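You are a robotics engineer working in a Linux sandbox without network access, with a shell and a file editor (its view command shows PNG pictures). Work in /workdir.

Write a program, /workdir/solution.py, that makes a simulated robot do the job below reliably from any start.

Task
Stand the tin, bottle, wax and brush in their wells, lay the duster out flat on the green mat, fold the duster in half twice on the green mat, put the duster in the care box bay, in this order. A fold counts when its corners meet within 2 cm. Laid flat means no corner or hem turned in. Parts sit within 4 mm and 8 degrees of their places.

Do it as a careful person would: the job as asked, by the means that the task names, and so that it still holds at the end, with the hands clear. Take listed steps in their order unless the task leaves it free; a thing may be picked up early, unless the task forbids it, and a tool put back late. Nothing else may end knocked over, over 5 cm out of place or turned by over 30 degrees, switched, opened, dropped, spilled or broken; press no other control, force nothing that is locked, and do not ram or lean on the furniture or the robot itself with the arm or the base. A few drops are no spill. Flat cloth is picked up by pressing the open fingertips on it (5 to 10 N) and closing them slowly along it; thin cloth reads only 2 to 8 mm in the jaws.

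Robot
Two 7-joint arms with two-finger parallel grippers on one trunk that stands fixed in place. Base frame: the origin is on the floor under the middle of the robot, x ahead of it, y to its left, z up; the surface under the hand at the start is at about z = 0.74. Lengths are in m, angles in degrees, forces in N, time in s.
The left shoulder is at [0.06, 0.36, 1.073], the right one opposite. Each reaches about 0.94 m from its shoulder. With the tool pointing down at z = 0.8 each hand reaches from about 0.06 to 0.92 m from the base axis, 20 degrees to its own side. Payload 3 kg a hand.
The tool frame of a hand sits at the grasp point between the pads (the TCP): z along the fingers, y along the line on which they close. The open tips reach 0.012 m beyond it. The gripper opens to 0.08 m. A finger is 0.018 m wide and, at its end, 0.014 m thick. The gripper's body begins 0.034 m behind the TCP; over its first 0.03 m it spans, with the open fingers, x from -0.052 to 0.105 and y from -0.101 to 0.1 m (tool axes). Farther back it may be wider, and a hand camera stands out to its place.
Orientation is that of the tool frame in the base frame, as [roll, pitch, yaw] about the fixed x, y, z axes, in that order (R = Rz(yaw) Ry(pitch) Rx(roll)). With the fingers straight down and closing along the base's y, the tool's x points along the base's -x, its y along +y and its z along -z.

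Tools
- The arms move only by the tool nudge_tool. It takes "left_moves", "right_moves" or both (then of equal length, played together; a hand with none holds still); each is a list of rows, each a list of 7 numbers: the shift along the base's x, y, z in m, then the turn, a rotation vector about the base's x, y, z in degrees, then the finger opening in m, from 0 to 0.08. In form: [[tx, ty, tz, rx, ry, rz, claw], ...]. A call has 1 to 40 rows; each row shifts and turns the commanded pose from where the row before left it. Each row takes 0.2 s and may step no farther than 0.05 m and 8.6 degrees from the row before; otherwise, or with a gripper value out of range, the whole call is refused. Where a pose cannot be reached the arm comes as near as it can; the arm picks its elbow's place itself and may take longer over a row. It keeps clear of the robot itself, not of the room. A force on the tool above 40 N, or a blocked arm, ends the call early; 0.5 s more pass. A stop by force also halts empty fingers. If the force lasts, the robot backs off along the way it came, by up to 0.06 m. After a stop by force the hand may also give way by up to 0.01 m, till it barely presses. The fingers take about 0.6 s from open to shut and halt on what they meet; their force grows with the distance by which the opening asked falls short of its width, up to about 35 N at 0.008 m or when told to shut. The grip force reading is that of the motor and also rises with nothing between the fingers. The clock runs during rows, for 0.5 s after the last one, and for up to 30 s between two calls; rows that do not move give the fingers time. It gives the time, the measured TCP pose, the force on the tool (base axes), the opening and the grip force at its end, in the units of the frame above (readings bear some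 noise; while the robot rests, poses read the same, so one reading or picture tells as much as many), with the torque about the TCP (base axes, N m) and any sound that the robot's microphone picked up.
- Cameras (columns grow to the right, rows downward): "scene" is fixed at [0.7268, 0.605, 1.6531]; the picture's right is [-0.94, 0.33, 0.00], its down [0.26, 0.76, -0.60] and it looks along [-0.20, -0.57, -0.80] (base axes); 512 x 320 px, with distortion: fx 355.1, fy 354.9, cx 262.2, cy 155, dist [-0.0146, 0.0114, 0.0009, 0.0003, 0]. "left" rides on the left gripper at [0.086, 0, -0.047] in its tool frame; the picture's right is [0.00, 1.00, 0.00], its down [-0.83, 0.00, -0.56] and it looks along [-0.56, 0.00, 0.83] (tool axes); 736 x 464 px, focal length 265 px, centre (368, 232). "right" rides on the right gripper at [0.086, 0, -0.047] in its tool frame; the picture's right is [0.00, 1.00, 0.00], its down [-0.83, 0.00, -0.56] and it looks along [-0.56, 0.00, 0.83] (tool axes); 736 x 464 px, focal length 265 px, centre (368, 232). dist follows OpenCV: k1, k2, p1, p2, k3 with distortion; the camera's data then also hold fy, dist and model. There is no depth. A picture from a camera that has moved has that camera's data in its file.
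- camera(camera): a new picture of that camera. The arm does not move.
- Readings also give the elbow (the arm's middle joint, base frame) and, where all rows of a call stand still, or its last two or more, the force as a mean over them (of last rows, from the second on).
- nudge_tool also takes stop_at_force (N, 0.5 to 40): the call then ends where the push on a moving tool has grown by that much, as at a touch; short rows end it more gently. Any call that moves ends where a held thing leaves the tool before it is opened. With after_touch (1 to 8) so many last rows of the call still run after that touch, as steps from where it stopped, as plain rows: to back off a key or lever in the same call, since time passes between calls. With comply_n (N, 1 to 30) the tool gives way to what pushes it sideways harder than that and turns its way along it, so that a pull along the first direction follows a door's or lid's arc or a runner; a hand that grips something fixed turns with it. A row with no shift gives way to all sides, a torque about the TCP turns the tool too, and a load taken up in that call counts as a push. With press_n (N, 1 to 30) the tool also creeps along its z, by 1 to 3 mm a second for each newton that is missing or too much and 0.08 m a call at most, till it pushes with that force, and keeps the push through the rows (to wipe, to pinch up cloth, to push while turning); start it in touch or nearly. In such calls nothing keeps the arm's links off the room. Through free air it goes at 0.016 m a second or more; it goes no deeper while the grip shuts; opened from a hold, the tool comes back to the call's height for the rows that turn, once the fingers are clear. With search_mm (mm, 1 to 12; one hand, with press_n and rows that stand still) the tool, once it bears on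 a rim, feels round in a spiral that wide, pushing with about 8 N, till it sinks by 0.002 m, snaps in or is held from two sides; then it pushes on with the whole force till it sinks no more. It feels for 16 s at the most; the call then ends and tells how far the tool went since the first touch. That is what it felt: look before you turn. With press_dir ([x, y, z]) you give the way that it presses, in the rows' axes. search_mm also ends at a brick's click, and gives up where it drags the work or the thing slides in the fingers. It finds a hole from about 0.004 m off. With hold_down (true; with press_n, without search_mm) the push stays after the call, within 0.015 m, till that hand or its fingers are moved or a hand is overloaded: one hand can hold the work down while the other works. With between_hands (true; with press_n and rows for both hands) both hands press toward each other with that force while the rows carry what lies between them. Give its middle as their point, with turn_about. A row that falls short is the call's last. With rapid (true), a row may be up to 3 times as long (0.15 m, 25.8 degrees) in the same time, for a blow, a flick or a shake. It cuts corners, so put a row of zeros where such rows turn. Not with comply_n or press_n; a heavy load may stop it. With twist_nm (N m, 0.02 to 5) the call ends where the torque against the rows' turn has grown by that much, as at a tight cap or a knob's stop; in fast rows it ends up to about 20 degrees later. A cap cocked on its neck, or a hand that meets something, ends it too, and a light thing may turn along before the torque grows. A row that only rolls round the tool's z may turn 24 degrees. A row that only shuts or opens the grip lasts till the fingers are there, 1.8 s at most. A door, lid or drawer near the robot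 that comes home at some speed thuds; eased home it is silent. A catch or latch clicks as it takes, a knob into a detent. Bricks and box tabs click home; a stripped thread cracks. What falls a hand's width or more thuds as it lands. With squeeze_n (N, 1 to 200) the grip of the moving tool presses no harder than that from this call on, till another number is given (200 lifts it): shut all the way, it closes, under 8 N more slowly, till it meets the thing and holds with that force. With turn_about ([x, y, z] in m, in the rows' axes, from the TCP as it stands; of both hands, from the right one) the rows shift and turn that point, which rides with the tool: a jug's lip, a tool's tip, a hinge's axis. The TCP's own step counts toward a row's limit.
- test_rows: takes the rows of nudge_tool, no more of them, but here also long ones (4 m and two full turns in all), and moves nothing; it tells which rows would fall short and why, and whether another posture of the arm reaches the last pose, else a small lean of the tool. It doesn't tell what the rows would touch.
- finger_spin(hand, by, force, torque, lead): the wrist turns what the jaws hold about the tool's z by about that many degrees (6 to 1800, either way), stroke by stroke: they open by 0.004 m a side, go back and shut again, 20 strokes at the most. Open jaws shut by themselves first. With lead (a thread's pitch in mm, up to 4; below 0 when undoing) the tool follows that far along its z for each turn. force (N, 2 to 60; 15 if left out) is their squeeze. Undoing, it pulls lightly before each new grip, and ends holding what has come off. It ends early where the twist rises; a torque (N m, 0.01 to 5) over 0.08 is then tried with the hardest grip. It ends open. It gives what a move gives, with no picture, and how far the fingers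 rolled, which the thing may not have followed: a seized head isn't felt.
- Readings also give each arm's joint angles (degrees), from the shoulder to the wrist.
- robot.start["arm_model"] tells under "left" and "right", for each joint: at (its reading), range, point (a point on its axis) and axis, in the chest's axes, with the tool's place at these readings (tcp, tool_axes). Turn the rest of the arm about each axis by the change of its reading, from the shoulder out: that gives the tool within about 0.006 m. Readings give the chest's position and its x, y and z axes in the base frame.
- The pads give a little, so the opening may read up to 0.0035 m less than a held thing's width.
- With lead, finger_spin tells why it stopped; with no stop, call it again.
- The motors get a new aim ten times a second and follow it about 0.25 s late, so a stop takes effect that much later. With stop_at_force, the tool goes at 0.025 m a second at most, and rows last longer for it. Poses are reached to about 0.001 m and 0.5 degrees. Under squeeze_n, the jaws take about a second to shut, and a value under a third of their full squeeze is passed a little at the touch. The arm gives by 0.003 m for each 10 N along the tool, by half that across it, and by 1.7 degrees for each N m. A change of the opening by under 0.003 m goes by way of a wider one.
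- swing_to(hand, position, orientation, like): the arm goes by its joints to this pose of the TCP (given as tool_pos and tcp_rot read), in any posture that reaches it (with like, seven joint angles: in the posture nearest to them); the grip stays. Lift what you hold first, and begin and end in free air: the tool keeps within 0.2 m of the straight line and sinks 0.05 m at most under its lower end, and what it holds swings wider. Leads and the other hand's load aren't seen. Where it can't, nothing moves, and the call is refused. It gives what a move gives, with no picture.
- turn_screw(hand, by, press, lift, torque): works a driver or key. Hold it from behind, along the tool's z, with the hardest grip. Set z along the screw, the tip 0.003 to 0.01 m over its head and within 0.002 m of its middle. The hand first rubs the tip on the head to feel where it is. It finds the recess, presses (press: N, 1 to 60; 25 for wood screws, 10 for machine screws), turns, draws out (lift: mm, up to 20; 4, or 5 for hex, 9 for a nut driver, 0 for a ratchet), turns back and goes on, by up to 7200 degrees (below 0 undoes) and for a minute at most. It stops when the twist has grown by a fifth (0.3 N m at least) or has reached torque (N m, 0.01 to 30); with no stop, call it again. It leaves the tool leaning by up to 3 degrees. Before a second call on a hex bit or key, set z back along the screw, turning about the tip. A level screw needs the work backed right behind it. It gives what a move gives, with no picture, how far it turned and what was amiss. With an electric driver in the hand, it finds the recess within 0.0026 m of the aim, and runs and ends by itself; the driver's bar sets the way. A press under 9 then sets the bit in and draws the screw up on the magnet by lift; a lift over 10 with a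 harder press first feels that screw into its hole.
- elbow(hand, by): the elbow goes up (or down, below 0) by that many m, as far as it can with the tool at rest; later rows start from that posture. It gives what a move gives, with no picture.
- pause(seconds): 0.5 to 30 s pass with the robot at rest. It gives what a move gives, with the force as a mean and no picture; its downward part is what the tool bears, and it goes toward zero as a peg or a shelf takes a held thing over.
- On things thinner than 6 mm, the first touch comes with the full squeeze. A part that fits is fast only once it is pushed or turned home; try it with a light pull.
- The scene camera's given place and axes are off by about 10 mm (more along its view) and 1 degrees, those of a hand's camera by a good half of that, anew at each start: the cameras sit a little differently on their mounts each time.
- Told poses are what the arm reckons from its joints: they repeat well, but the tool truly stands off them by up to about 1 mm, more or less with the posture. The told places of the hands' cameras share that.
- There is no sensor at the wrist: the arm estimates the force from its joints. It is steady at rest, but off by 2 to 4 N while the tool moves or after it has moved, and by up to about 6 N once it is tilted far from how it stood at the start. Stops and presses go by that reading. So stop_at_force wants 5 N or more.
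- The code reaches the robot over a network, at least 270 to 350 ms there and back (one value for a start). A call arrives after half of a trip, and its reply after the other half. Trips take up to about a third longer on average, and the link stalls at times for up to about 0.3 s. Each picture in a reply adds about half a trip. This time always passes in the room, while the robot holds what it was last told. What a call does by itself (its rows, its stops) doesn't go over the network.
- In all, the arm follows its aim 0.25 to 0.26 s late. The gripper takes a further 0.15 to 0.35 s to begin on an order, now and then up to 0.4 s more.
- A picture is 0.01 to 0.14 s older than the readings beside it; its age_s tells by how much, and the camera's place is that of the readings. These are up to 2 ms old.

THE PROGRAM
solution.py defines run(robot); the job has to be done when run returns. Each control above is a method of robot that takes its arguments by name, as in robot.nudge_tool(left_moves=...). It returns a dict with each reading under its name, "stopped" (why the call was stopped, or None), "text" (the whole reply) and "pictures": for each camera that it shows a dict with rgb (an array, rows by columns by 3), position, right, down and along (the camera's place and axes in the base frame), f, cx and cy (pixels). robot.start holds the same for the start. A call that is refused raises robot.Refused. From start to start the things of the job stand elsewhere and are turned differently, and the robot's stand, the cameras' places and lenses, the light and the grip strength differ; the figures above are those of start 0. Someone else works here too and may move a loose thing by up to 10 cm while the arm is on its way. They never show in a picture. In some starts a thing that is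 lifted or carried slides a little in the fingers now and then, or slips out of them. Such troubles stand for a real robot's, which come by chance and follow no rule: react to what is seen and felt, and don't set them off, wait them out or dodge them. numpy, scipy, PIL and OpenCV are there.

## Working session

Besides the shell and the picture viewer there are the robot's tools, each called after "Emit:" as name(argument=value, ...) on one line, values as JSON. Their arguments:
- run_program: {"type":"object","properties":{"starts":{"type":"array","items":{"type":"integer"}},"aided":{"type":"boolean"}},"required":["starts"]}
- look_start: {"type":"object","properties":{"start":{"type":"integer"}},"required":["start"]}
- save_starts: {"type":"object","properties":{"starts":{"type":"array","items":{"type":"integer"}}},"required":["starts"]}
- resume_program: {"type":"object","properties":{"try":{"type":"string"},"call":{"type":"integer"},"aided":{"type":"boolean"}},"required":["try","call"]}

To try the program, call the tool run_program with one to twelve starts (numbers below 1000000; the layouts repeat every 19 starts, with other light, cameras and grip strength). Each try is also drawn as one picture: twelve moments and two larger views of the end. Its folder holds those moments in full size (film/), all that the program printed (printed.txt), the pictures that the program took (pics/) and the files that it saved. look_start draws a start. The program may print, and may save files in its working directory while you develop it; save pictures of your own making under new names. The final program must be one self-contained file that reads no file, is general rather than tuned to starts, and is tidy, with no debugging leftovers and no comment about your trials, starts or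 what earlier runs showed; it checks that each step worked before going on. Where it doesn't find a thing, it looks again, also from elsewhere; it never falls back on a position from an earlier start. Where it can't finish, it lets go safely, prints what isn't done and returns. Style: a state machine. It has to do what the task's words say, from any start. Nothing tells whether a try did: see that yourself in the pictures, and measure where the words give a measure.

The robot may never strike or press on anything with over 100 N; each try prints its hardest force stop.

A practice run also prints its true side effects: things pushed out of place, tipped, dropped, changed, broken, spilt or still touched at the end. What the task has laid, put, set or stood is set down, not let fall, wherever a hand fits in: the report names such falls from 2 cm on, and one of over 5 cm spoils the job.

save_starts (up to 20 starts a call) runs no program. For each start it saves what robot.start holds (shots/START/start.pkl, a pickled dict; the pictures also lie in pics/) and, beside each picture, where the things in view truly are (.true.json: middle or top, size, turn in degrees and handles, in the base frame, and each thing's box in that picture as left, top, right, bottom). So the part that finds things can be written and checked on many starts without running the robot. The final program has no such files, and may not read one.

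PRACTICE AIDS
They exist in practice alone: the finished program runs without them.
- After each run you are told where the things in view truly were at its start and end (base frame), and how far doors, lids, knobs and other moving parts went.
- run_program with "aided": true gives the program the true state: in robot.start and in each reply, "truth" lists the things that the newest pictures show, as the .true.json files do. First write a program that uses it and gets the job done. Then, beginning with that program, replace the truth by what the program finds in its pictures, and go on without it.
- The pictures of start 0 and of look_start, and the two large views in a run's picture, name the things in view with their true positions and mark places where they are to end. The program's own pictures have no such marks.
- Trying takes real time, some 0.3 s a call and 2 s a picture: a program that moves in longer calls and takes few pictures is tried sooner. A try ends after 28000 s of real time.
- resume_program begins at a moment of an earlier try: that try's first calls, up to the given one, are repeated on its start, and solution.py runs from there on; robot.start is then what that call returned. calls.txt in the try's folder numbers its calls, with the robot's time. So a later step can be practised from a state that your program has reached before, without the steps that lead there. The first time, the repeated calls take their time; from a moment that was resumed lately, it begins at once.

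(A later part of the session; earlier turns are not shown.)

View /workdir/v/h.png

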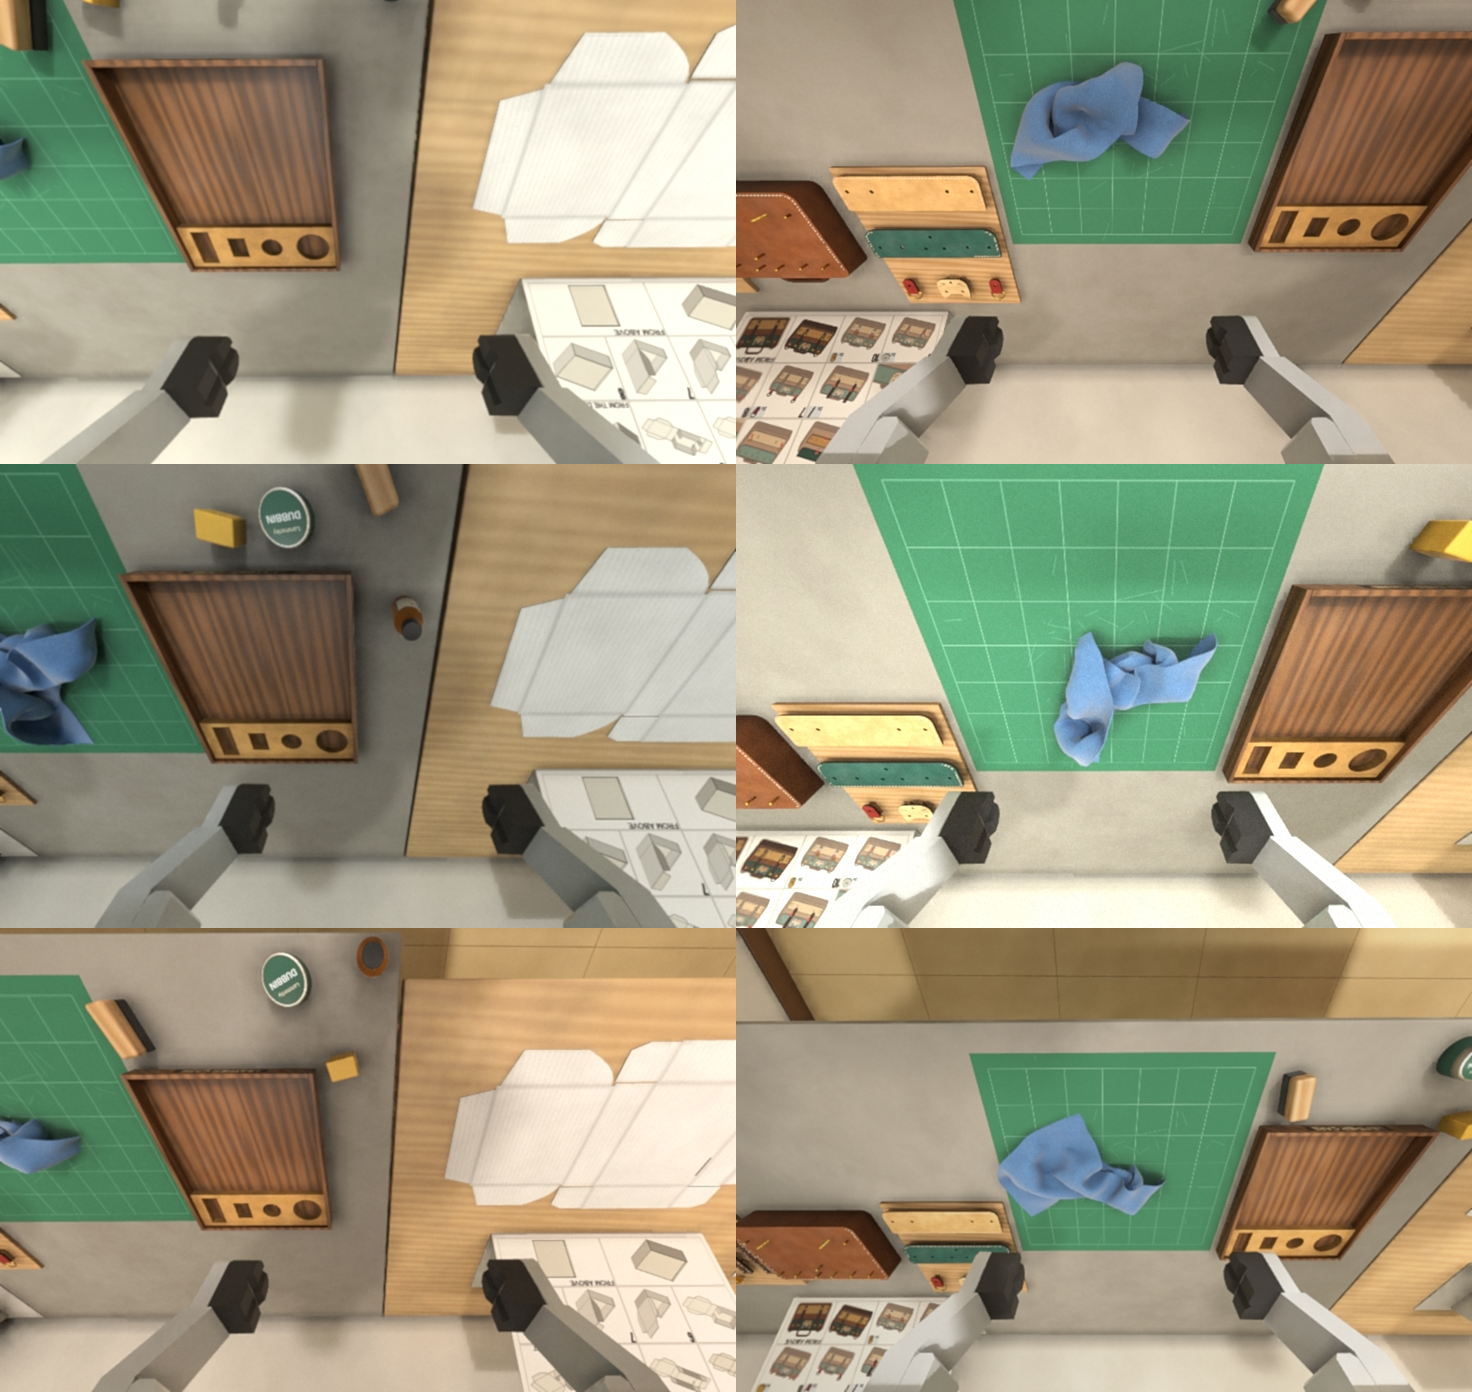

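```bash
cd /workdir; cat > lib.py <<'EOF'
import numpy as np, time, pickle
from scipy.spatial.transform import Rotation as Rot
def rpy2R(r): return Rot.from_euler('xyz', r, degrees=True).as_matrix()
def rotv(v): return Rot.from_rotvec(np.asarray(v,float), degrees=True).as_matrix()
DOWN=np.diag([-1.,1,-1])
def tool(yaw=0,lean=0):
    return rotv([0,0,yaw])@rotv([0,-lean,0])@DOWN
class Bot:
    def __init__(s,robot):
        s.r=robot; s.last=robot.start; s.n=0
        s.cmd={h:s.pose(h) for h in('left','right')}
        s.w={h:min(0.08,s.last[h+'_width']) for h in('left','right')}
    def pose(s,h): return np.array(s.last[h+'_tool_pos']),rpy2R(s.last[h+'_tcp_rot'])
    def call(s,name,**k):
        t=time.time(); out=getattr(s.r,name)(**k); s.n+=1
        if 'left_tool_pos' in out: s.last=out
        s.dt=time.time()-t
        return out
    def go(s,step=0.04,astep=8,hold=0,**k):
        tg={h:k.pop(h) for h in('left','right') if h in k}
        n=1;D={}
        for h,t in tg.items():
            p0,R0=s.cmd[h]
            p=p0 if t[0] is None else np.array(t[0],float); R=R0 if t[1] is None else t[1]
            w=t[2] if len(t)>2 else s.w[h]
            dp=p-p0; dr=Rot.from_matrix(R@R0.T).as_rotvec(degrees=True)
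            D[h]=(dp,dr,w,p,R); n=max(n,int(np.ceil(np.linalg.norm(dp)/step)),int(np.ceil(np.linalg.norm(dr)/astep)))
        rows={h:[list(map(float,list(d[0]/n)+list(d[1]/n)+[d[2]]))]*n+[[0,0,0,0,0,0,float(d[2])]]*hold for h,d in D.items()}
        for i in range(0,n+hold,40):
            out=s.call('nudge_tool',**{h+'_moves':r[i:i+40] for h,r in rows.items()},**k)
            if out['stopped']: break
        for h,d in D.items():
            s.w[h]=d[2]
            err=np.linalg.norm(s.pose(h)[0]-d[3])
            print(f"#{s.n} t={out['t']} {h} pos {out[h+'_tool_pos']} err {err*1000:.1f} rot {out[h+'_tcp_rot']} F {out[h+'_ft_force']} w {out[h+'_width']} g {out[h+'_grip_force']} stop {out['stopped']} real {s.dt:.1f} pics {list(out.get('pictures',{}))}")
            s.cmd[h]=(d[3],d[4]) if not out['stopped'] and err<0.003 and 'press_n' not in k else s.pose(h)
        return out
    def pic(s,c):
        out=s.call('camera',camera=c); print('#',s.n,'pic',c,'real',round(s.dt,1))
        if 'truth' in out:
            for t in out['truth']:
                if t['name']=='duster': print('   ',t)
        return out
EOF
cat > solution.py <<'EOF'
from lib import *
def run(robot):
    b=Bot(robot)
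    print([m for m in dir(robot) if not m.startswith('_')])
    print(type(robot.start['truth']), str(robot.start['truth'])[:300])
    o=b.go(left=([0.72,0.245,0.90],tool(0,-34)))
    print(o['text']); print(o.keys())
    o=b.pic('left'); print(o['text']); print(o.keys())
    o=b.go(left=([0.74,0.245,0.86],tool(0,0)))
    o=b.pic('left')
    o=b.call('test_rows',left_moves=[[0.2,-0.2,0,0,0,0,0.08]]); print(o)
    o=b.go(left=([0.45,0.25,0.92],tool(0,-25)))
    o=b.pic('left')
    o=b.go(right=([0.66,-0.08,0.95],tool(0,-25)))
    o=b.pic('right')
    o=b.call('pause',seconds=2); print(o['text'],b.dt)
EOF
```

```text
(no output)
```

Emit:
run_program(starts=[0], aided=true)

```text
start 0: the program crashed; ended at 0 s after 0 calls; force stops 0; side effects: none; picture: runs/002_start0/film.png
truly, at the start (base frame, m): dubbin tin middle [0.516, -0.058, 0.754], turned -47.0 degrees; oil bottle middle [0.491, 0.395, 0.779], turned 116.0 degrees; wax block middle [0.525, 0.259, 0.757], turned 28.0 degrees; horsehair brush middle [0.511, 0.152, 0.757], turned -6.0 degrees; duster middle [0.75, -0.063, 0.759], its own corners [[0.72, 0.035, 0.741], [0.735, -0.064, 0.741], [0.814, -0.114, 0.755], [0.663, -0.088, 0.741]], 23% lying open; green mat top [0.678, -0.08, 0.74], turned -90.0 degrees; care box bay top [0.691, 0.245, 0.746], turned -90.0 degrees; wooden care box middle [0.728, 0.245, 0.753], turned -90.0 degrees; pocket panel middle [0.768, -0.395, 0.759], turned -90.0 degrees
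truly, at the end (base frame, m): dubbin tin middle [0.516, -0.058, 0.754], turned -47.0 degrees; oil bottle middle [0.491, 0.395, 0.779], turned 116.0 degrees; wax block middle [0.525, 0.259, 0.757], turned 28.0 degrees; horsehair brush middle [0.511, 0.152, 0.757], turned -6.0 degrees; duster middle [0.75, -0.063, 0.759], its own corners [[0.72, 0.035, 0.741], [0.735, -0.064, 0.741], [0.814, -0.114, 0.755], [0.663, -0.088, 0.741]], 23% lying open; green mat top [0.678, -0.08, 0.74], turned -90.0 degrees; care box bay top [0.691, 0.245, 0.746], turned -90.0 degrees; wooden care box middle [0.728, 0.245, 0.753], turned -90.0 degrees; pocket panel middle [0.768, -0.395, 0.759], turned -90.0 degrees
Traceback (most recent call last):
  File "solution.py", line 1, in <module>
    from lib import *
ModuleNotFoundError: No module named 'lib'
```

```bash
cd /workdir; sed -i '1i import sys; sys.path.insert(0,"/workdir")' solution.py
```

```text
(no output)
```

Emit:
run_program(starts=[0], aided=true)

```text
start 0: the program ran to its end; ended at 14 s after 10 calls; force stops 0; side effects: none; picture: runs/003_start0/film.png
truly, at the start (base frame, m): dubbin tin middle [0.516, -0.058, 0.754], turned -47.0 degrees; oil bottle middle [0.491, 0.395, 0.779], turned 116.0 degrees; wax block middle [0.525, 0.259, 0.757], turned 28.0 degrees; horsehair brush middle [0.511, 0.152, 0.757], turned -6.0 degrees; duster middle [0.75, -0.063, 0.759], its own corners [[0.72, 0.035, 0.741], [0.735, -0.064, 0.741], [0.814, -0.114, 0.755], [0.663, -0.088, 0.741]], 23% lying open; green mat top [0.678, -0.08, 0.74], turned -90.0 degrees; care box bay top [0.691, 0.245, 0.746], turned -90.0 degrees; wooden care box middle [0.728, 0.245, 0.753], turned -90.0 degrees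; pocket panel middle [0.768, -0.395, 0.759], turned -90.0 degrees
truly, at the end (base frame, m): dubbin tin middle [0.516, -0.058, 0.754], turned -47.0 degrees; oil bottle middle [0.491, 0.395, 0.779], turned 116.0 degrees; wax block middle [0.525, 0.259, 0.757], turned 28.0 degrees; horsehair brush middle [0.511, 0.152, 0.757], turned -6.0 degrees; duster middle [0.75, -0.063, 0.759], its own corners [[0.72, 0.035, 0.741], [0.735, -0.064, 0.741], [0.814, -0.114, 0.755], [0.663, -0.088, 0.741]], 23% lying open; green mat top [0.678, -0.08, 0.74], turned -90.0 degrees; care box bay top [0.691, 0.245, 0.746], turned -90.0 degrees; wooden care box middle [0.728, 0.245, 0.753], turned -90.0 degrees; pocket panel middle [0.768, -0.395, 0.759], turned -90.0 degrees; flap panel middle [0.858, -0.395, 0.759], turned -90.0 degrees; ring tab middle [0.963, -0.317, 0.759], turned -90.0 degrees; panel rest middle [0.873, -0.395, 0.748], turned -90.0 degrees
truly, parts that move: order box lid flap turns from 90 (shut) to 0 (open) degrees: 0 at the start, 0 to 0 on the way, 0 at the end
', 'centre': [0.75, -0.063, 0.759], 'corners': [[0.829, -0.152, 0.743], [0.77, 0.038, 0.757], [0.72, 0.035, 0.741], [0.721, -0.16, 0.762]], 'top_z': 0.795, 'own_corners': [[0.72, 0.035, 0.741], [0.735, -0.064, 0.741], [0.814, -0.114, 0.755], [0.663, -0.088, 0.741]], 'lies_open': 0.23}, {'name': 'green mat', 'top': [0.678, -0.08, 0.74], 'size': [0.39, 0.39], 'yaw': -90.0}, {'name': 'care box bay', 'top': [0.691, 0.245, 0.746], 'size': [0.224, 0.196], 'yaw': -90.0}, {'name': 'wooden care box', 'centre': [0.728, 0.245, 0.753], 'size': [0.24, 0.286, 0.026], 'yaw': -90.0, 'tilt': 0, 'foot_top_z': [0.74, 0.766]}, {'name': 'pocket panel', 'centre': [0.768, -0.395, 0.759], 'size': [0.204, 0.054, 0.004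], 'yaw': -90.0, 'tilt': 0, 'foot_top_z': [0.757, 0.761]}], 'pictures': {}}
#6 t=8.2 left pos [0.4509, 0.2501, 0.9205] err 1.0 rot [179.9, -24.8, -180.0] F [-0.3, -0.1, -0.1] w 0.0802 g 0.0 stop None real 3.1 pics []
# 7 pic left real 1.6
    {'name': 'duster', 'centre': [0.75, -0.063, 0.759], 'corners': [[0.829, -0.152, 0.743], [0.77, 0.038, 0.757], [0.72, 0.035, 0.741], [0.721, -0.16, 0.762]], 'top_z': 0.795, 'own_corners': [[0.72, 0.035, 0.741], [0.735, -0.064, 0.741], [0.814, -0.114, 0.755], [0.663, -0.088, 0.741]], 'lies_open': 0.23}
#8 t=10.5 right pos [0.6598, -0.0792, 0.9493] err 1.1 rot [179.9, -25.0, -179.9] F [0.7, -0.3, -1.4] w 0.0802 g 0.0 stop None real 2.6 pics []
# 9 pic right real 2.0
    {'name': 'duster', 'centre': [0.75, -0.063, 0.759], 'corners': [[0.829, -0.152, 0.743], [0.77, 0.038, 0.757], [0.72, 0.035, 0.741], [0.721, -0.16, 0.762]], 'top_z': 0.795, 'own_corners': [[0.72, 0.035, 0.741], [0.735, -0.064, 0.741], [0.814, -0.114, 0.755], [0.663, -0.088, 0.741]], 'lies_open': 0.23}
t: 13.8
left_tool_pos: [0.4511, 0.25, 0.9204]
left_tcp_rot: [179.9, -25.1, 180.0]
left_ft_force: [-1.4, -0.7, 0.8]
left_mean force: [-1.47, -0.74, 0.68]
left_wrist_torque: [0.07, -0.3, -0.31]
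left_width: 0.0802
left_grip_force: 0.0
left_joint angles: [7.7, 3.2, 5.8, 136.4, 5.8, 64.9, 9.9]
left_elbow: [0.1582, 0.338, 1.3838]
right_tool_pos: [0.6596, -0.0797, 0.9493]
right_tcp_rot: [-180.0, -25.1, -180.0]
right_ft_force: [0.9, 0.3, -0.9]
right_mean force: [0.74, -0.02, -1.09]
right_wrist_torque: [-0.01, 0.4, -0.13]
right_width: 0.0802
right_grip_force: 0.0
right_joint angles: [16.8, 43.3, 8.0, 70.3, 4.4, 89.8, 22.8]
right_elbow: [0.3211, -0.269, 1.2469]
chest position: [-0.0001, 0.0, 1.073]
chest axes: [[1.0, 0.0, 0.0], [0.0, 1.0, 0.0], [0.0, 0.0, 1.0]] 2.7213492393493652
```

```bash
cd /workdir; ls -R runs | head -60
```

```text
runs:
002_start0
003_start0

runs/002_start0:
film
film.png
pics
printed.txt
solution.py

runs/002_start0/film:
00_0s.png
01_0s.png
02_0s.png
03_0s.png
04_0s.png
05_0s.png
06_0s.png
07_0s.png
08_0s.png
09_0s.png
10_0s.png
11_0s.png

runs/002_start0/pics:
000_left.json
000_left.png
000_right.json
000_right.png
000_scene.json
000_scene.png

runs/003_start0:
calls.txt
film
film.png
pics
printed.txt
solution.py

runs/003_start0/film:
00_0s.png
01_0s.png
02_5s.png
03_5s.png
04_5s.png
05_5s.png
06_10s.png
07_10s.png
08_10s.png
09_10s.png
10_14s.png
11_14s.png

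runs/003_start0/pics:
000_left.json
000_left.png
000_right.json
000_right.png
```

```bash
cd /workdir; ls runs/003_start0/pics; cat runs/003_start0/calls.txt; cut -c1-330 runs/003_start0/printed.txt | grep -v -e '^left_' -e '^right_' -e '^chest' | head -40; python3 -c "
import cv2,numpy as np,glob
f=[x for x in sorted(glob.glob('runs/003_start0/pics/*.png')) if '000_' not in x]
ims=[cv2.imread(x) for x in f]
cv2.imwrite(f'v/h.png',np.vstack([np.hstack(ims[r*2:r*2+2]) for r in range(2)]))
"
```

```text
000_left.json
000_left.png
000_right.json
000_right.png
000_scene.json
000_scene.png
002_left.json
002_left.png
004_left.json
004_left.png
008_left.json
008_left.png
011_right.json
011_right.png
1 2.4 s nudge_tool
2 2.7 s camera
3 4.9 s nudge_tool
4 5.2 s camera
5 5.7 s test_rows
6 8.2 s nudge_tool
7 8.6 s camera
8 10.5 s nudge_tool
9 10.8 s camera
10 13.8 s pause
['Refused', 'start']
<class 'list'> [{'name': 'dubbin tin', 'centre': [0.516, -0.058, 0.754], 'size': [0.048, 0.048, 0.028], 'yaw': -47.0, 'tilt': 0, 'foot_top_z': [0.74, 0.768]}, {'name': 'oil bottle', 'centre': [0.491, 0.395, 0.779], 'size': [0.03, 0.03, 0.078], 'yaw': 116.0, 'tilt': 0, 'foot_top_z': [0.74, 0.818]}, {'name': 'wax bl
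#1 t=2.4 left pos [0.7195, 0.2451, 0.9009] err 1.0 rot [-180.0, -33.7, -179.8] F [-0.2, 0.3, 0.9] w 0.0802 g 0.1 stop None real 2.7 pics []
t: 2.4
left joints allow a turn about the tool's z of: [230.0, -110.0]
dict_keys(['stopped', 'text', 't', 'left_tool_pos', 'left_tcp_rot', 'left_ft_force', 'left_wrist_torque', 'left_width', 'left_grip_force', 'left_joint angles', 'left_elbow', 'right_tool_pos', 'right_tcp_rot', 'right_ft_force', 'right_wrist_torque', 'right_width', 'right_grip_force', 'right_joint angles', 'right_elbow', "left joi
# 2 pic left real 1.5
    {'name': 'duster', 'centre': [0.75, -0.063, 0.759], 'corners': [[0.829, -0.152, 0.743], [0.77, 0.038, 0.757], [0.72, 0.035, 0.741], [0.721, -0.16, 0.762]], 'top_z': 0.795, 'own_corners': [[0.72, 0.035, 0.741], [0.735, -0.064, 0.741], [0.814, -0.114, 0.755], [0.663, -0.088, 0.741]], 'lies_open': 0.23}
taken
dict_keys(['stopped', 'text', 'taken', 'truth', 'pictures'])
#3 t=4.9 left pos [0.74, 0.2452, 0.8608] err 0.8 rot [179.9, -0.2, -179.9] F [-0.3, -1.6, -0.1] w 0.0802 g 0.1 stop None real 2.4 pics []
# 4 pic left real 1.4
    {'name': 'duster', 'centre': [0.75, -0.063, 0.759], 'corners': [[0.829, -0.152, 0.743], [0.77, 0.038, 0.757], [0.72, 0.035, 0.741], [0.721, -0.16, 0.762]], 'top_z': 0.795, 'own_corners': [[0.72, 0.035, 0.741], [0.735, -0.064, 0.741], [0.814, -0.114, 0.755], [0.663, -0.088, 0.741]], 'lies_open': 0.23}
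{'stopped': None, 'text': 'left hand would fall short: row 1 (row 1: the arm is stretched; short by 0.143 m and 0.0 degrees; no clear posture reaches the last pose from here)', 'left hand would fall short': 'row 1 (row 1: the arm is stretched; short by 0.143 m and 0.0 degrees; no clear posture reaches the last pose from here)', 
#6 t=8.2 left pos [0.4509, 0.2501, 0.9205] err 1.0 rot [179.9, -24.8, -180.0] F [-0.3, -0.1, -0.1] w 0.0802 g 0.0 stop None real 3.1 pics []
# 7 pic left real 1.6
    {'name': 'duster', 'centre': [0.75, -0.063, 0.759], 'corners': [[0.829, -0.152, 0.743], [0.77, 0.038, 0.757], [0.72, 0.035, 0.741], [0.721, -0.16, 0.762]], 'top_z': 0.795, 'own_corners': [[0.72, 0.035, 0.741], [0.735, -0.064, 0.741], [0.814, -0.114, 0.755], [0.663, -0.088, 0.741]], 'lies_open': 0.23}
#8 t=10.5 right pos [0.6598, -0.0792, 0.9493] err 1.1 rot [179.9, -25.0, -179.9] F [0.7, -0.3, -1.4] w 0.0802 g 0.0 stop None real 2.6 pics []
# 9 pic right real 2.0
    {'name': 'duster', 'centre': [0.75, -0.063, 0.759], 'corners': [[0.829, -0.152, 0.743], [0.77, 0.038, 0.757], [0.72, 0.035, 0.741], [0.721, -0.16, 0.762]], 'top_z': 0.795, 'own_corners': [[0.72, 0.035, 0.741], [0.735, -0.064, 0.741], [0.814, -0.114, 0.755], [0.663, -0.088, 0.741]], 'lies_open': 0.23}
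t: 13.8
```

View /workdir/v/h.png

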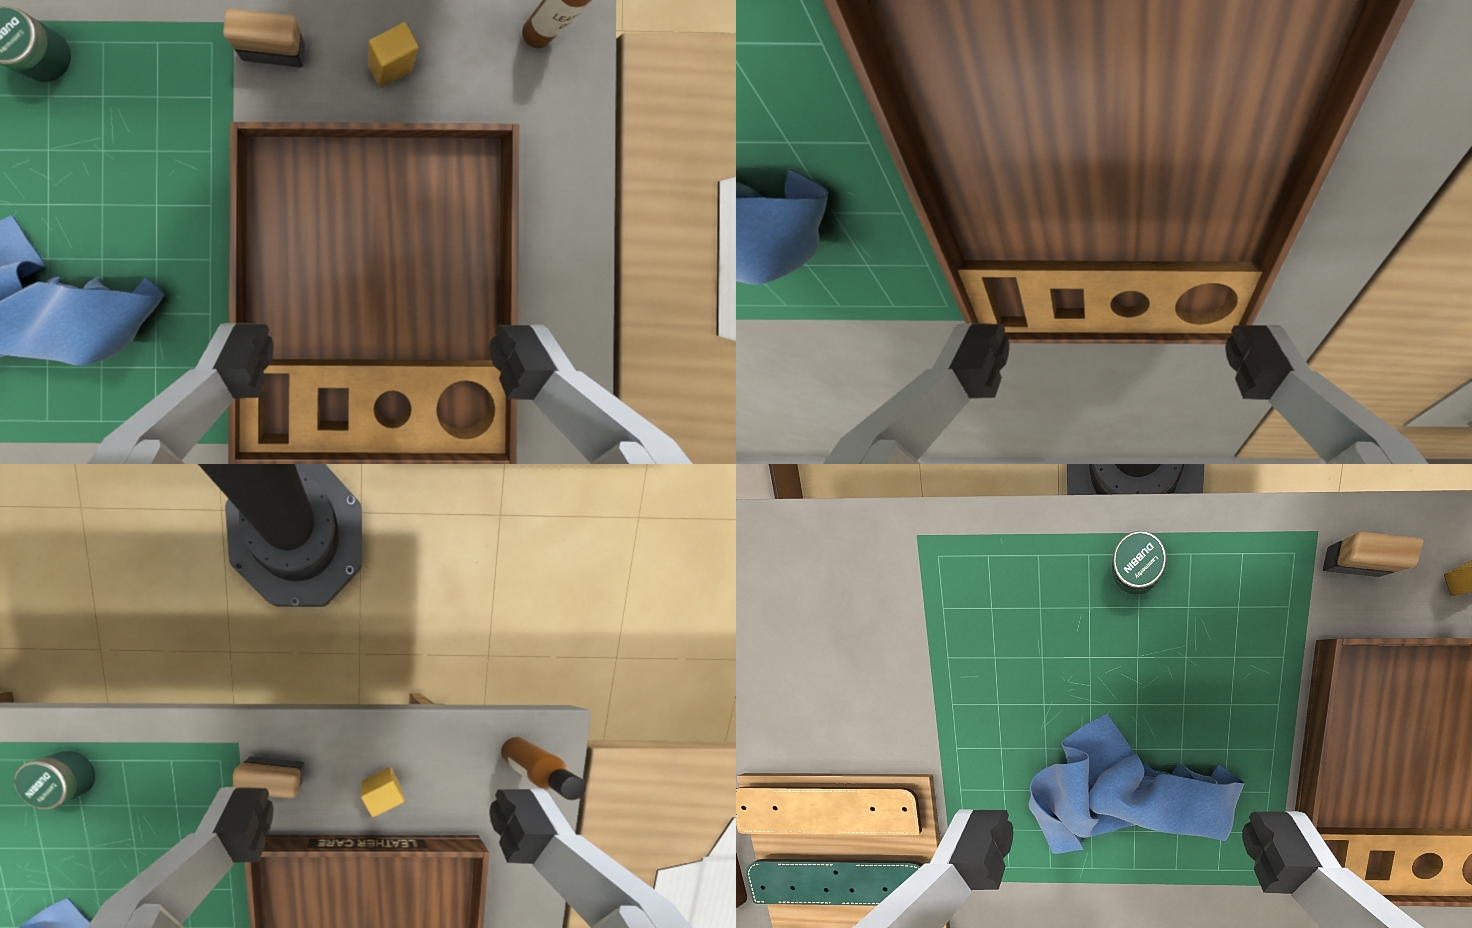

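```bash
cd /workdir; cat > mont.py <<'EOF'
import cv2,numpy as np,glob,sys,os
# usage: mont.py rundir cols scale [from to]
d=sys.argv[1]
if not os.path.isdir(d): d=sorted(glob.glob(f'runs/{d}_*'))[0] if d!='last' else sorted(glob.glob('runs/*'))[-1]
cols=int(sys.argv[2]); sc=float(sys.argv[3])
f=[x for x in sorted(glob.glob(d+'/pics/*.png')) if '000_' not in x]
if len(sys.argv)>4:
    sel=sys.argv[4]
    if ':' in sel:
        a,b=sel.split(':'); f=f[int(a) if a else None:int(b) if b else None]
    else: f=[x for x in f if int(os.path.basename(x).split('_')[0]) in map(int,sel.split(','))]
W,H=int(736*sc),int(464*sc)
ims=[]
for x in f:
    im=cv2.resize(cv2.imread(x),(W,H),interpolation=cv2.INTER_AREA); cv2.putText(im,os.path.basename(x)[:-4],(4,16),0,0.5,(0,0,255),1,cv2.LINE_AA); ims.append(im)
while len(ims)%cols: ims.append(np.zeros((H,W,3),np.uint8))
cv2.imwrite('v/m.png',np.vstack([np.hstack(ims[i:i+cols]) for i in range(0,len(ims),cols)])); print(d,len(f))
EOF
sed -i "s/if t\['name'\]=='duster': print('   ',t)/if t['name']=='duster': print('   ',t['own_corners'],t['lies_open'],t['top_z'],{k:v for k,v in t.items() if k not in ('name','centre','corners','top_z','own_corners','lies_open')})/" lib.py
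cat > solution.py <<'EOF'
import sys; sys.path.insert(0,"/workdir")
from lib import *
def run(robot):
    b=Bot(robot)
    b.go(right=([0.80,-0.12,0.90],tool(0,0),0.05))
    b.go(right=([0.76,-0.09,0.80],tool(0,0),0.05))
    b.pic('right')
    b.go(right=([0.76,-0.09,0.76],None,0.05),step=0.02)
    b.go(right=([0.76,-0.09,0.74],None,0.05),stop_at_force=6)
    b.pic('right')
    b.go(right=(None,None,0.0),hold=3)
    b.pic('right')
    b.go(right=([0.62,-0.09,1.15],None),left=([0.62,0.25,1.0],rotv([-60,0,0])@tool(-90,0)))
    b.pic('left'); b.pic('scene'); b.pic('right')
    b.go(right=(None,tool(90,0)))
    b.pic('left')
    b.call('pause',seconds=2); print(b.dt)
    b.pic('left')
EOF
```

```text
(no output)
```

Emit:
run_program(starts=[0], aided=true)

```text
start 0: the program ran to its end; ended at 24 s after 16 calls; force stops 0; side effects: care cloth is still touched; picture: runs/004_start0/film.png
truly, at the start (base frame, m): dubbin tin middle [0.516, -0.058, 0.754], turned -47.0 degrees; oil bottle middle [0.491, 0.395, 0.779], turned 116.0 degrees; wax block middle [0.525, 0.259, 0.757], turned 28.0 degrees; horsehair brush middle [0.511, 0.152, 0.757], turned -6.0 degrees; duster middle [0.75, -0.063, 0.759], its own corners [[0.72, 0.035, 0.741], [0.735, -0.064, 0.741], [0.814, -0.114, 0.755], [0.663, -0.088, 0.741]], 23% lying open; green mat top [0.678, -0.08, 0.74], turned -90.0 degrees; care box bay top [0.691, 0.245, 0.746], turned -90.0 degrees; wooden care box middle [0.728, 0.245, 0.753], turned -90.0 degrees; pocket panel middle [0.768, -0.395, 0.759], turned -90.0 degrees
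truly, at the end (base frame, m): dubbin tin middle [0.516, -0.058, 0.754], turned -47.0 degrees; duster middle [0.613, -0.101, 1.082], its own corners [[0.55, -0.101, 0.973], [0.629, -0.156, 0.996], [0.655, -0.043, 1.011], [0.614, -0.165, 1.07]], 12% lying open; green mat top [0.678, -0.08, 0.74], turned -90.0 degrees; wooden care box middle [0.728, 0.245, 0.753], turned -90.0 degrees
truly, parts that move: order box lid flap turns from 90 (shut) to 0 (open) degrees: 0 at the start, 0 to 0 on the way, 0 at the end
#1 t=2.2 right pos [0.7995, -0.1202, 0.8994] err 0.8 rot [179.9, 0.0, -179.9] F [0.5, 0.0, -1.7] w 0.0502 g 0.0 stop None real 2.9 pics []
#2 t=3.8 right pos [0.76, -0.0896, 0.8001] err 0.4 rot [179.9, -0.1, -179.9] F [-0.5, 0.1, -0.8] w 0.0502 g 0.0 stop None real 2.7 pics []
# 3 pic right real 2.3
    [[0.72, 0.035, 0.741], [0.736, -0.063, 0.741], [0.814, -0.113, 0.755], [0.663, -0.088, 0.741]] 0.23 0.791 {}
#4 t=5.7 right pos [0.7601, -0.0895, 0.7613] err 1.4 rot [179.9, -0.1, -179.9] F [-0.1, -0.5, 1.2] w 0.0502 g 0.0 stop None real 7.2 pics []
#5 t=7.1 right pos [0.761, -0.0893, 0.7609] err 20.9 rot [179.8, -0.1, -179.9] F [-0.4, 0.0, 1.4] w 0.0502 g 0.1 stop stopped in row 1 (right hand): the force on the tool changed by as much as was asked; the commanded pose now lies on the row's line, as far along as the tool got real 8.5 pics []
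# 6 pic right real 2.6
    [[0.721, 0.04, 0.741], [0.735, -0.064, 0.741], [0.815, -0.118, 0.753], [0.658, -0.088, 0.741]] 0.23 0.791 {}
#7 t=10.5 right pos [0.7605, -0.0897, 0.7624] err 1.6 rot [-180.0, 0.0, -179.9] F [0.2, -0.9, 1.9] w 0.0065 g 26.9 stop None real 18.3 pics []
# 8 pic right real 2.7
    [[0.729, 0.046, 0.742], [0.735, -0.064, 0.741], [0.815, -0.115, 0.755], [0.652, -0.091, 0.742]] 0.21 0.791 {}
#9 t=14.7 left pos [0.6192, 0.2487, 0.9993] err 1.7 rot [179.6, 60.2, 89.5] F [0.2, -0.4, -0.7] w 0.0802 g 0.0 stop None real 25.4 pics []
#9 t=14.7 right pos [0.6181, -0.0898, 1.1491] err 2.1 rot [-180.0, -0.1, -179.8] F [-0.3, -1.1, -1.3] w 0.0053 g 24.6 stop None real 25.4 pics []
# 10 pic left real 4.9
    [[0.61, -0.019, 0.975], [0.538, -0.089, 1.003], [0.661, -0.123, 1.01], [0.537, -0.079, 1.077]] 0.12 1.16 {}
# 11 pic scene real 3.2
    [[0.612, -0.019, 0.975], [0.543, -0.09, 1.001], [0.661, -0.124, 1.01], [0.537, -0.08, 1.077]] 0.12 1.16 {}
# 12 pic right real 3.0
    [[0.612, -0.017, 0.976], [0.546, -0.09, 1.0], [0.661, -0.123, 1.01], [0.538, -0.079, 1.076]] 0.12 1.16 {}
#13 t=19.4 right pos [0.6186, -0.0898, 1.1488] err 1.9 rot [-179.9, 0.2, -90.4] F [-0.6, 1.5, -0.4] w 0.0053 g 23.7 stop None real 18.7 pics []
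# 14 pic left real 3.9
    [[0.552, -0.102, 0.972], [0.628, -0.157, 0.996], [0.656, -0.043, 1.012], [0.614, -0.165, 1.07]] 0.12 1.158 {}
15.826889514923096
# 16 pic left real 3.5
    [[0.55, -0.101, 0.973], [0.629, -0.156, 0.996], [0.655, -0.043, 1.011], [0.613, -0.165, 1.07]] 0.12 1.158 {}
```

```bash
cd /workdir; python3 mont.py last 3 0.7
```

```text
runs/004_start0 8
```

View /workdir/v/m.png

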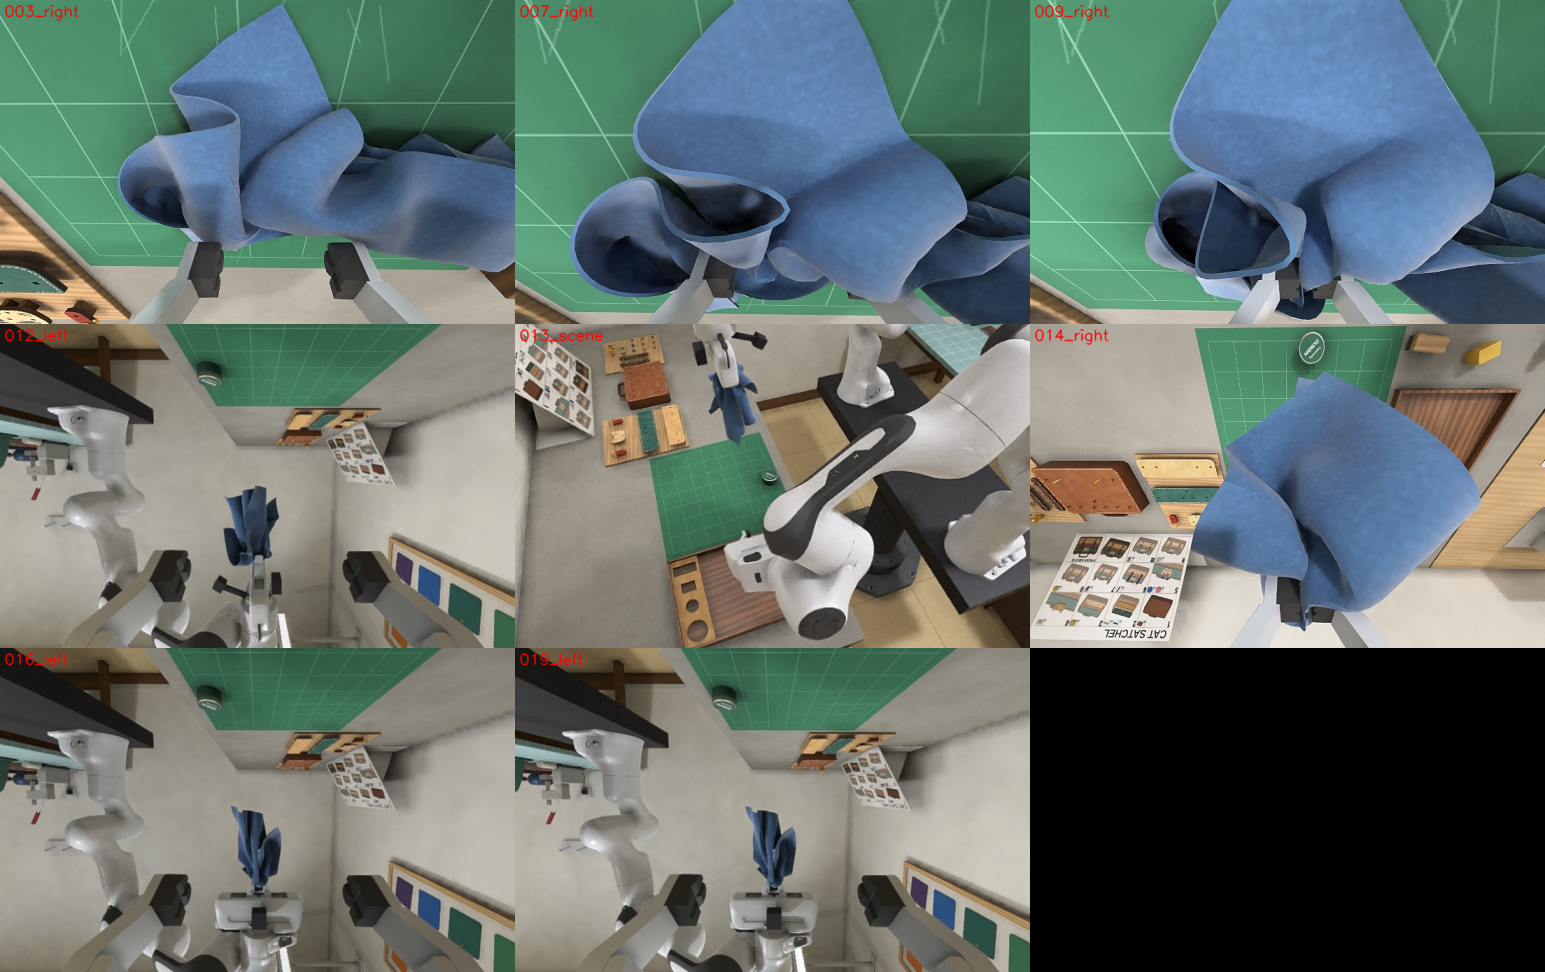

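```bash
cd /workdir; which gcc cc g++ clang tcc rustc go node; python3 -c "import numba" ; python3 -c "import torch"; python3 -c "import matplotlib"; python3 -c "import sklearn"; python3 -c "import skimage"
cat > cam.py <<'EOF'
import numpy as np, json, cv2
def load(path):
    c=json.load(open(path[:-4]+'.json')); c['rgb']=cv2.imread(path)[:,:,::-1].copy(); return c
def proj(c,P):
    d=np.asarray(P,float)-np.array(c['position']); R=np.array([c['right'],c['down'],c['along']])
    q=d@R.T; return np.stack([c['cx']+c['f']*q[...,0]/q[...,2],c['cy']+c['f']*q[...,1]/q[...,2]],-1)
def ortho(c,x0,x1,y0,y1,z,res):
    xs=np.arange(x0,x1,res); ys=np.arange(y0,y1,res)
    X,Y=np.meshgrid(xs,ys,indexing='ij'); uv=proj(c,np.stack([X,Y,np.full_like(X,z)],-1)).astype(np.float32)
    return cv2.remap(c['rgb'],uv[...,0],uv[...,1],cv2.INTER_CUBIC)
EOF
python3 -c "
from cam import *
a=load('runs/003_start0/pics/002_left.png'); b=load('runs/003_start0/pics/004_left.png')
out=[]
for z in (0.756,0.760):
  out.append(np.hstack([ortho(c,0.77,0.89,0.115,0.375,z,0.00035) for c in (a,b)]))
cv2.imwrite('v/m.png',np.vstack(out)[:,:,::-1])
"
```

```text
which: no gcc in (/usr/local/sbin:/usr/local/bin:/usr/sbin:/usr/bin:/sbin:/bin)
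which: no cc in (/usr/local/sbin:/usr/local/bin:/usr/sbin:/usr/bin:/sbin:/bin)
which: no g++ in (/usr/local/sbin:/usr/local/bin:/usr/sbin:/usr/bin:/sbin:/bin)
which: no clang in (/usr/local/sbin:/usr/local/bin:/usr/sbin:/usr/bin:/sbin:/bin)
which: no tcc in (/usr/local/sbin:/usr/local/bin:/usr/sbin:/usr/bin:/sbin:/bin)
which: no rustc in (/usr/local/sbin:/usr/local/bin:/usr/sbin:/usr/bin:/sbin:/bin)
which: no go in (/usr/local/sbin:/usr/local/bin:/usr/sbin:/usr/bin:/sbin:/bin)
which: no node in (/usr/local/sbin:/usr/local/bin:/usr/sbin:/usr/bin:/sbin:/bin)
Traceback (most recent call last):
  File "<string>", line 1, in <module>
    import numba
ModuleNotFoundError: No module named 'numba'
Traceback (most recent call last):
  File "<string>", line 1, in <module>
    import torch
ModuleNotFoundError: No module named 'torch'
Traceback (most recent call last):
  File "<string>", line 1, in <module>
    import matplotlib
ModuleNotFoundError: No module named 'matplotlib'
Traceback (most recent call last):
  File "<string>", line 1, in <module>
    import sklearn
ModuleNotFoundError: No module named 'sklearn'
Traceback (most recent call last):
  File "<string>", line 1, in <module>
    import skimage
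ModuleNotFoundError: No module named 'skimage'
```

View /workdir/v/m.png

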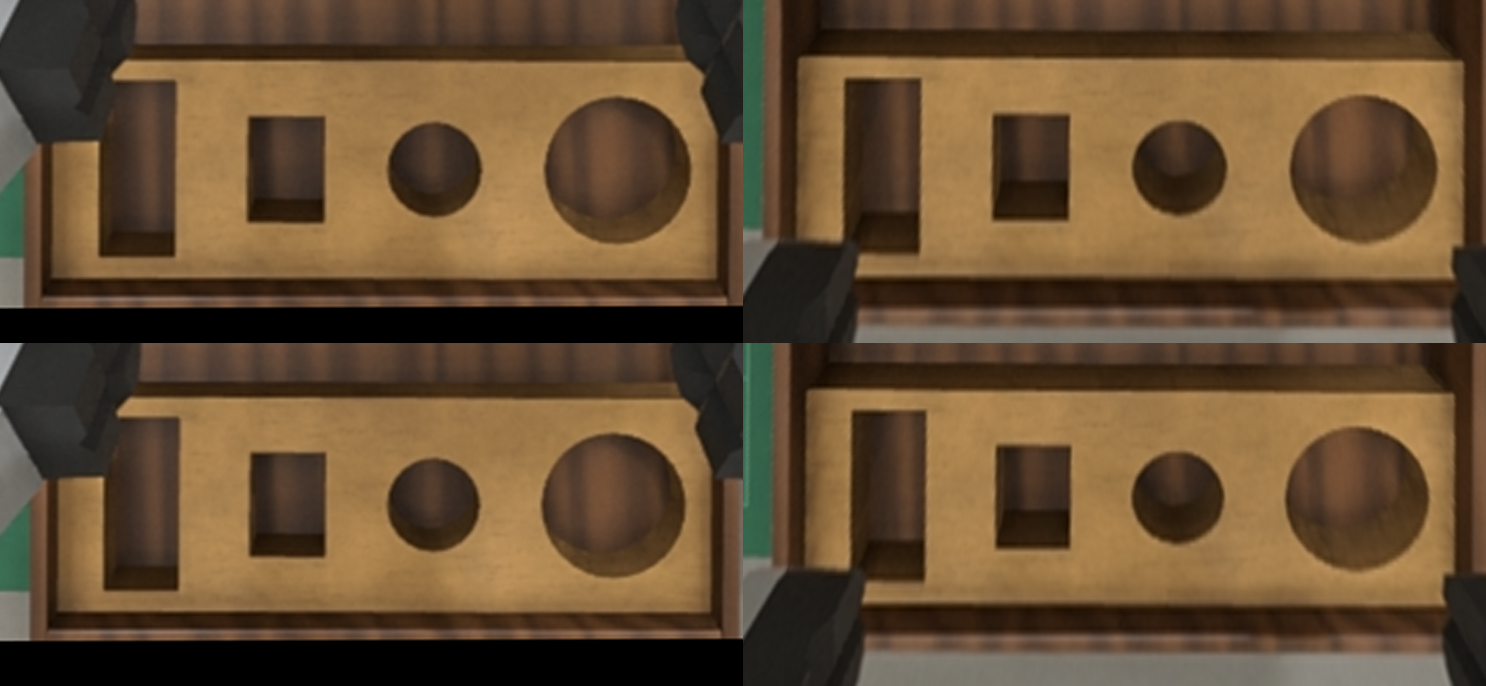

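```bash
cd /workdir; cat > kin.py <<'EOF'
import numpy as np, pickle
from lib import *
AM=pickle.load(open('/workdir/shots/0/start.pkl','rb'))['arm_model']
CH=np.array([0,0,1.073])
def fk(h,q):
    m=AM[h]; R=np.eye(3); t=np.zeros(3); pts=[];ax=[]
    for p,a,q0,qi in zip(m['point'],m['axis'],m['at'],q):
        p=np.array(p);a=np.array(a)/np.linalg.norm(a)
        pts.append(R@p+t+CH); ax.append(R@a)
        Ri=rotv(a*(qi-q0)); t=t+R@(p-Ri@p); R=R@Ri
    return R@np.array(m['tcp'])+t+CH, R@np.array(m['tool_axes']).T, np.array(pts),np.array(ax)
def ik(h,p,Rt,q,it=60):
    q=np.array(q,float); rg=np.array(AM[h]['range'])
    for _ in range(it):
        P,R,pts,ax=fk(h,q)
        e=np.r_[p-P,0.2*Rot.from_matrix(Rt@R.T).as_rotvec()]
        if np.linalg.norm(e)<2e-4: break
        J=np.vstack([np.cross(ax,P-pts).T,0.2*ax.T])
        dq=np.degrees(J.T@np.linalg.solve(J@J.T+1e-4*np.eye(6),e))
        q=np.clip(q+dq*min(1,10/np.abs(dq).max()),rg[:,0],rg[:,1])
    return q,np.linalg.norm(e)
def slack(h,p,R):
    S=np.array([0.06,0.36 if h=='left' else -0.36,1.073]); z=R[:,2]
    d=np.array(p)-0.207*z-S; a=d@z; r=np.linalg.norm(d-a*z)
    return 0.7194-np.hypot(a,r-0.088)
EOF
python3 -c "
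from kin import *
P,R,pts,ax=fk('left',AM['left']['at']); print(P,R,np.linalg.norm(pts[3]-pts[0]),np.linalg.norm(pts[4]-pts[3]),pts[4]-P)
P,R,pts,ax=fk('right',AM['right']['at']); print(P,pts[4]-P)
for box in [(0.778,0.045),(0.778,0.195),(0.728,0.045),(0.728,0.145),(0.678,0.095)]:
  for n,dy,z in [('tin',.083,.775),('bottle',.02,.805),('wax',-.03,.775),('brush',-.08,.775)]:
    p=[box[0]+.1,box[1]+dy,z]
    print(box,n,[(h,[round(slack(h,p,tool(0,l))*1000) for l in (0,10,20,30,40,50)]) for h in('left','right')])
"
cat > solution.py <<'EOF'
import sys; sys.path.insert(0,"/workdir")
from lib import *
def duster(o): return [t for t in o['truth'] if t['name']=='duster'][0]
def run(robot):
    print('wall',time.strftime('%X'))
    b=Bot(robot)
    d=duster(robot.start); c=np.array(d['centre'])
    side=rotv([-80,0,0])@tool(90,0)
    b.go(right=([c[0],c[1]-0.02,0.86],tool(0,0),0.05),left=([0.5,0.25,1.1],side,0.08),step=0.05,astep=8.5)
    b.go(right=([c[0],c[1]-0.02,0.762],None,0.05),step=0.05)
    b.go(right=(None,None,0.0))
    b.go(right=([0.52,-0.05,1.28],None),step=0.05)
    o=b.pic('left'); oc=np.array(duster(o)['own_corners']); k=oc[:,2].argmin(); p=oc[k]+[0,0,0.015]
    b.go(left=(p+[0,0.08,0],None,0.08),step=0.05)
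    b.pic('left')
    b.go(left=(p+[0,-0.005,0],None,0.08))
    b.pic('left')
    b.go(left=(None,None,0.0))
    b.pic('left')
    b.go(right=(None,None,0.08))
    b.go(right=([0.5,-0.25,1.1],rotv([80,0,0])@tool(-90,0)),left=([0.52,0.03,1.28],tool(90,0)),step=0.05,astep=8.5)
    b.pic('right')
    for y in (45,0,-45,-90):
        b.go(left=(None,tool(y,0)))
        b.pic('right')
    print('wall',time.strftime('%X'))
EOF
```

```text
[0.457  0.2549 0.9927] [[-1.e+00 -5.e-04  0.e+00]
 [-5.e-04  1.e+00 -1.e-04]
 [ 0.e+00 -1.e-04 -1.e+00]] 0.3265597954433461 0.39274993316358436 [-0.0858  0.0195  0.207 ]
[ 0.6178 -0.171   1.0715] [-0.0838 -0.0291  0.2067]
(0.778, 0.045) tin [('left', [-48, -18, 8, 27, 39, 43]), ('right', [-150, -122, -99, -81, -68, -60])]
(0.778, 0.045) bottle [('left', [-65, -34, -8, 13, 26, 33]), ('right', [-117, -87, -63, -43, -29, -21])]
(0.778, 0.045) wax [('left', [-86, -56, -31, -13, 0, 6]), ('right', [-98, -68, -44, -25, -13, -6])]
(0.778, 0.045) brush [('left', [-106, -77, -53, -34, -21, -15]), ('right', [-78, -48, -23, -5, 8, 14])]
(0.778, 0.195) tin [('left', [-20, 11, 37, 56, 67, 70]), ('right', [-234, -209, -187, -169, -157, -148])]
(0.778, 0.195) bottle [('left', [-26, 6, 33, 54, 67, 71]), ('right', [-195, -167, -144, -125, -112, -103])]
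(0.778, 0.195) wax [('left', [-39, -8, 18, 37, 48, 52]), ('right', [-169, -142, -119, -101, -88, -80])]
(0.778, 0.195) brush [('left', [-52, -21, 4, 23, 35, 40]), ('right', [-143, -115, -92, -74, -61, -53])]
(0.728, 0.045) tin [('left', [-1, 30, 55, 73, 84, 88]), ('right', [-108, -80, -58, -40, -27, -20])]
(0.728, 0.045) bottle [('left', [-18, 13, 38, 58, 71, 78]), ('right', [-73, -44, -20, 0, 13, 21])]
(0.728, 0.045) wax [('left', [-40, -11, 13, 32, 44, 49]), ('right', [-53, -24, 0, 18, 30, 37])]
(0.728, 0.045) brush [('left', [-62, -33, -9, 9, 21, 28]), ('right', [-32, -3, 22, 40, 52, 57])]
(0.728, 0.145) tin [('left', [22, 53, 79, 97, 108, 110]), ('right', [-165, -139, -117, -100, -88, -80])]
(0.728, 0.145) bottle [('left', [12, 44, 70, 90, 103, 108]), ('right', [-125, -98, -75, -56, -43, -34])]
(0.728, 0.145) wax [('left', [-4, 26, 51, 69, 80, 85]), ('right', [-101, -73, -50, -33, -20, -13])]
(0.728, 0.145) brush [('left', [-21, 9, 33, 52, 63, 69]), ('right', [-76, -48, -24, -6, 6, 13])]
(0.678, 0.095) tin [('left', [60, 91, 116, 133, 143, 146]), ('right', [-95, -69, -48, -31, -19, -11])]
(0.678, 0.095) bottle [('left', [46, 77, 102, 122, 134, 139]), ('right', [-56, -29, -5, 13, 26, 34])]
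(0.678, 0.095) wax [('left', [25, 54, 78, 96, 107, 112]), ('right', [-32, -5, 18, 35, 47, 54])]
(0.678, 0.095) brush [('left', [5, 33, 57, 75, 86, 92]), ('right', [-8, 20, 43, 61, 72, 78])]
```

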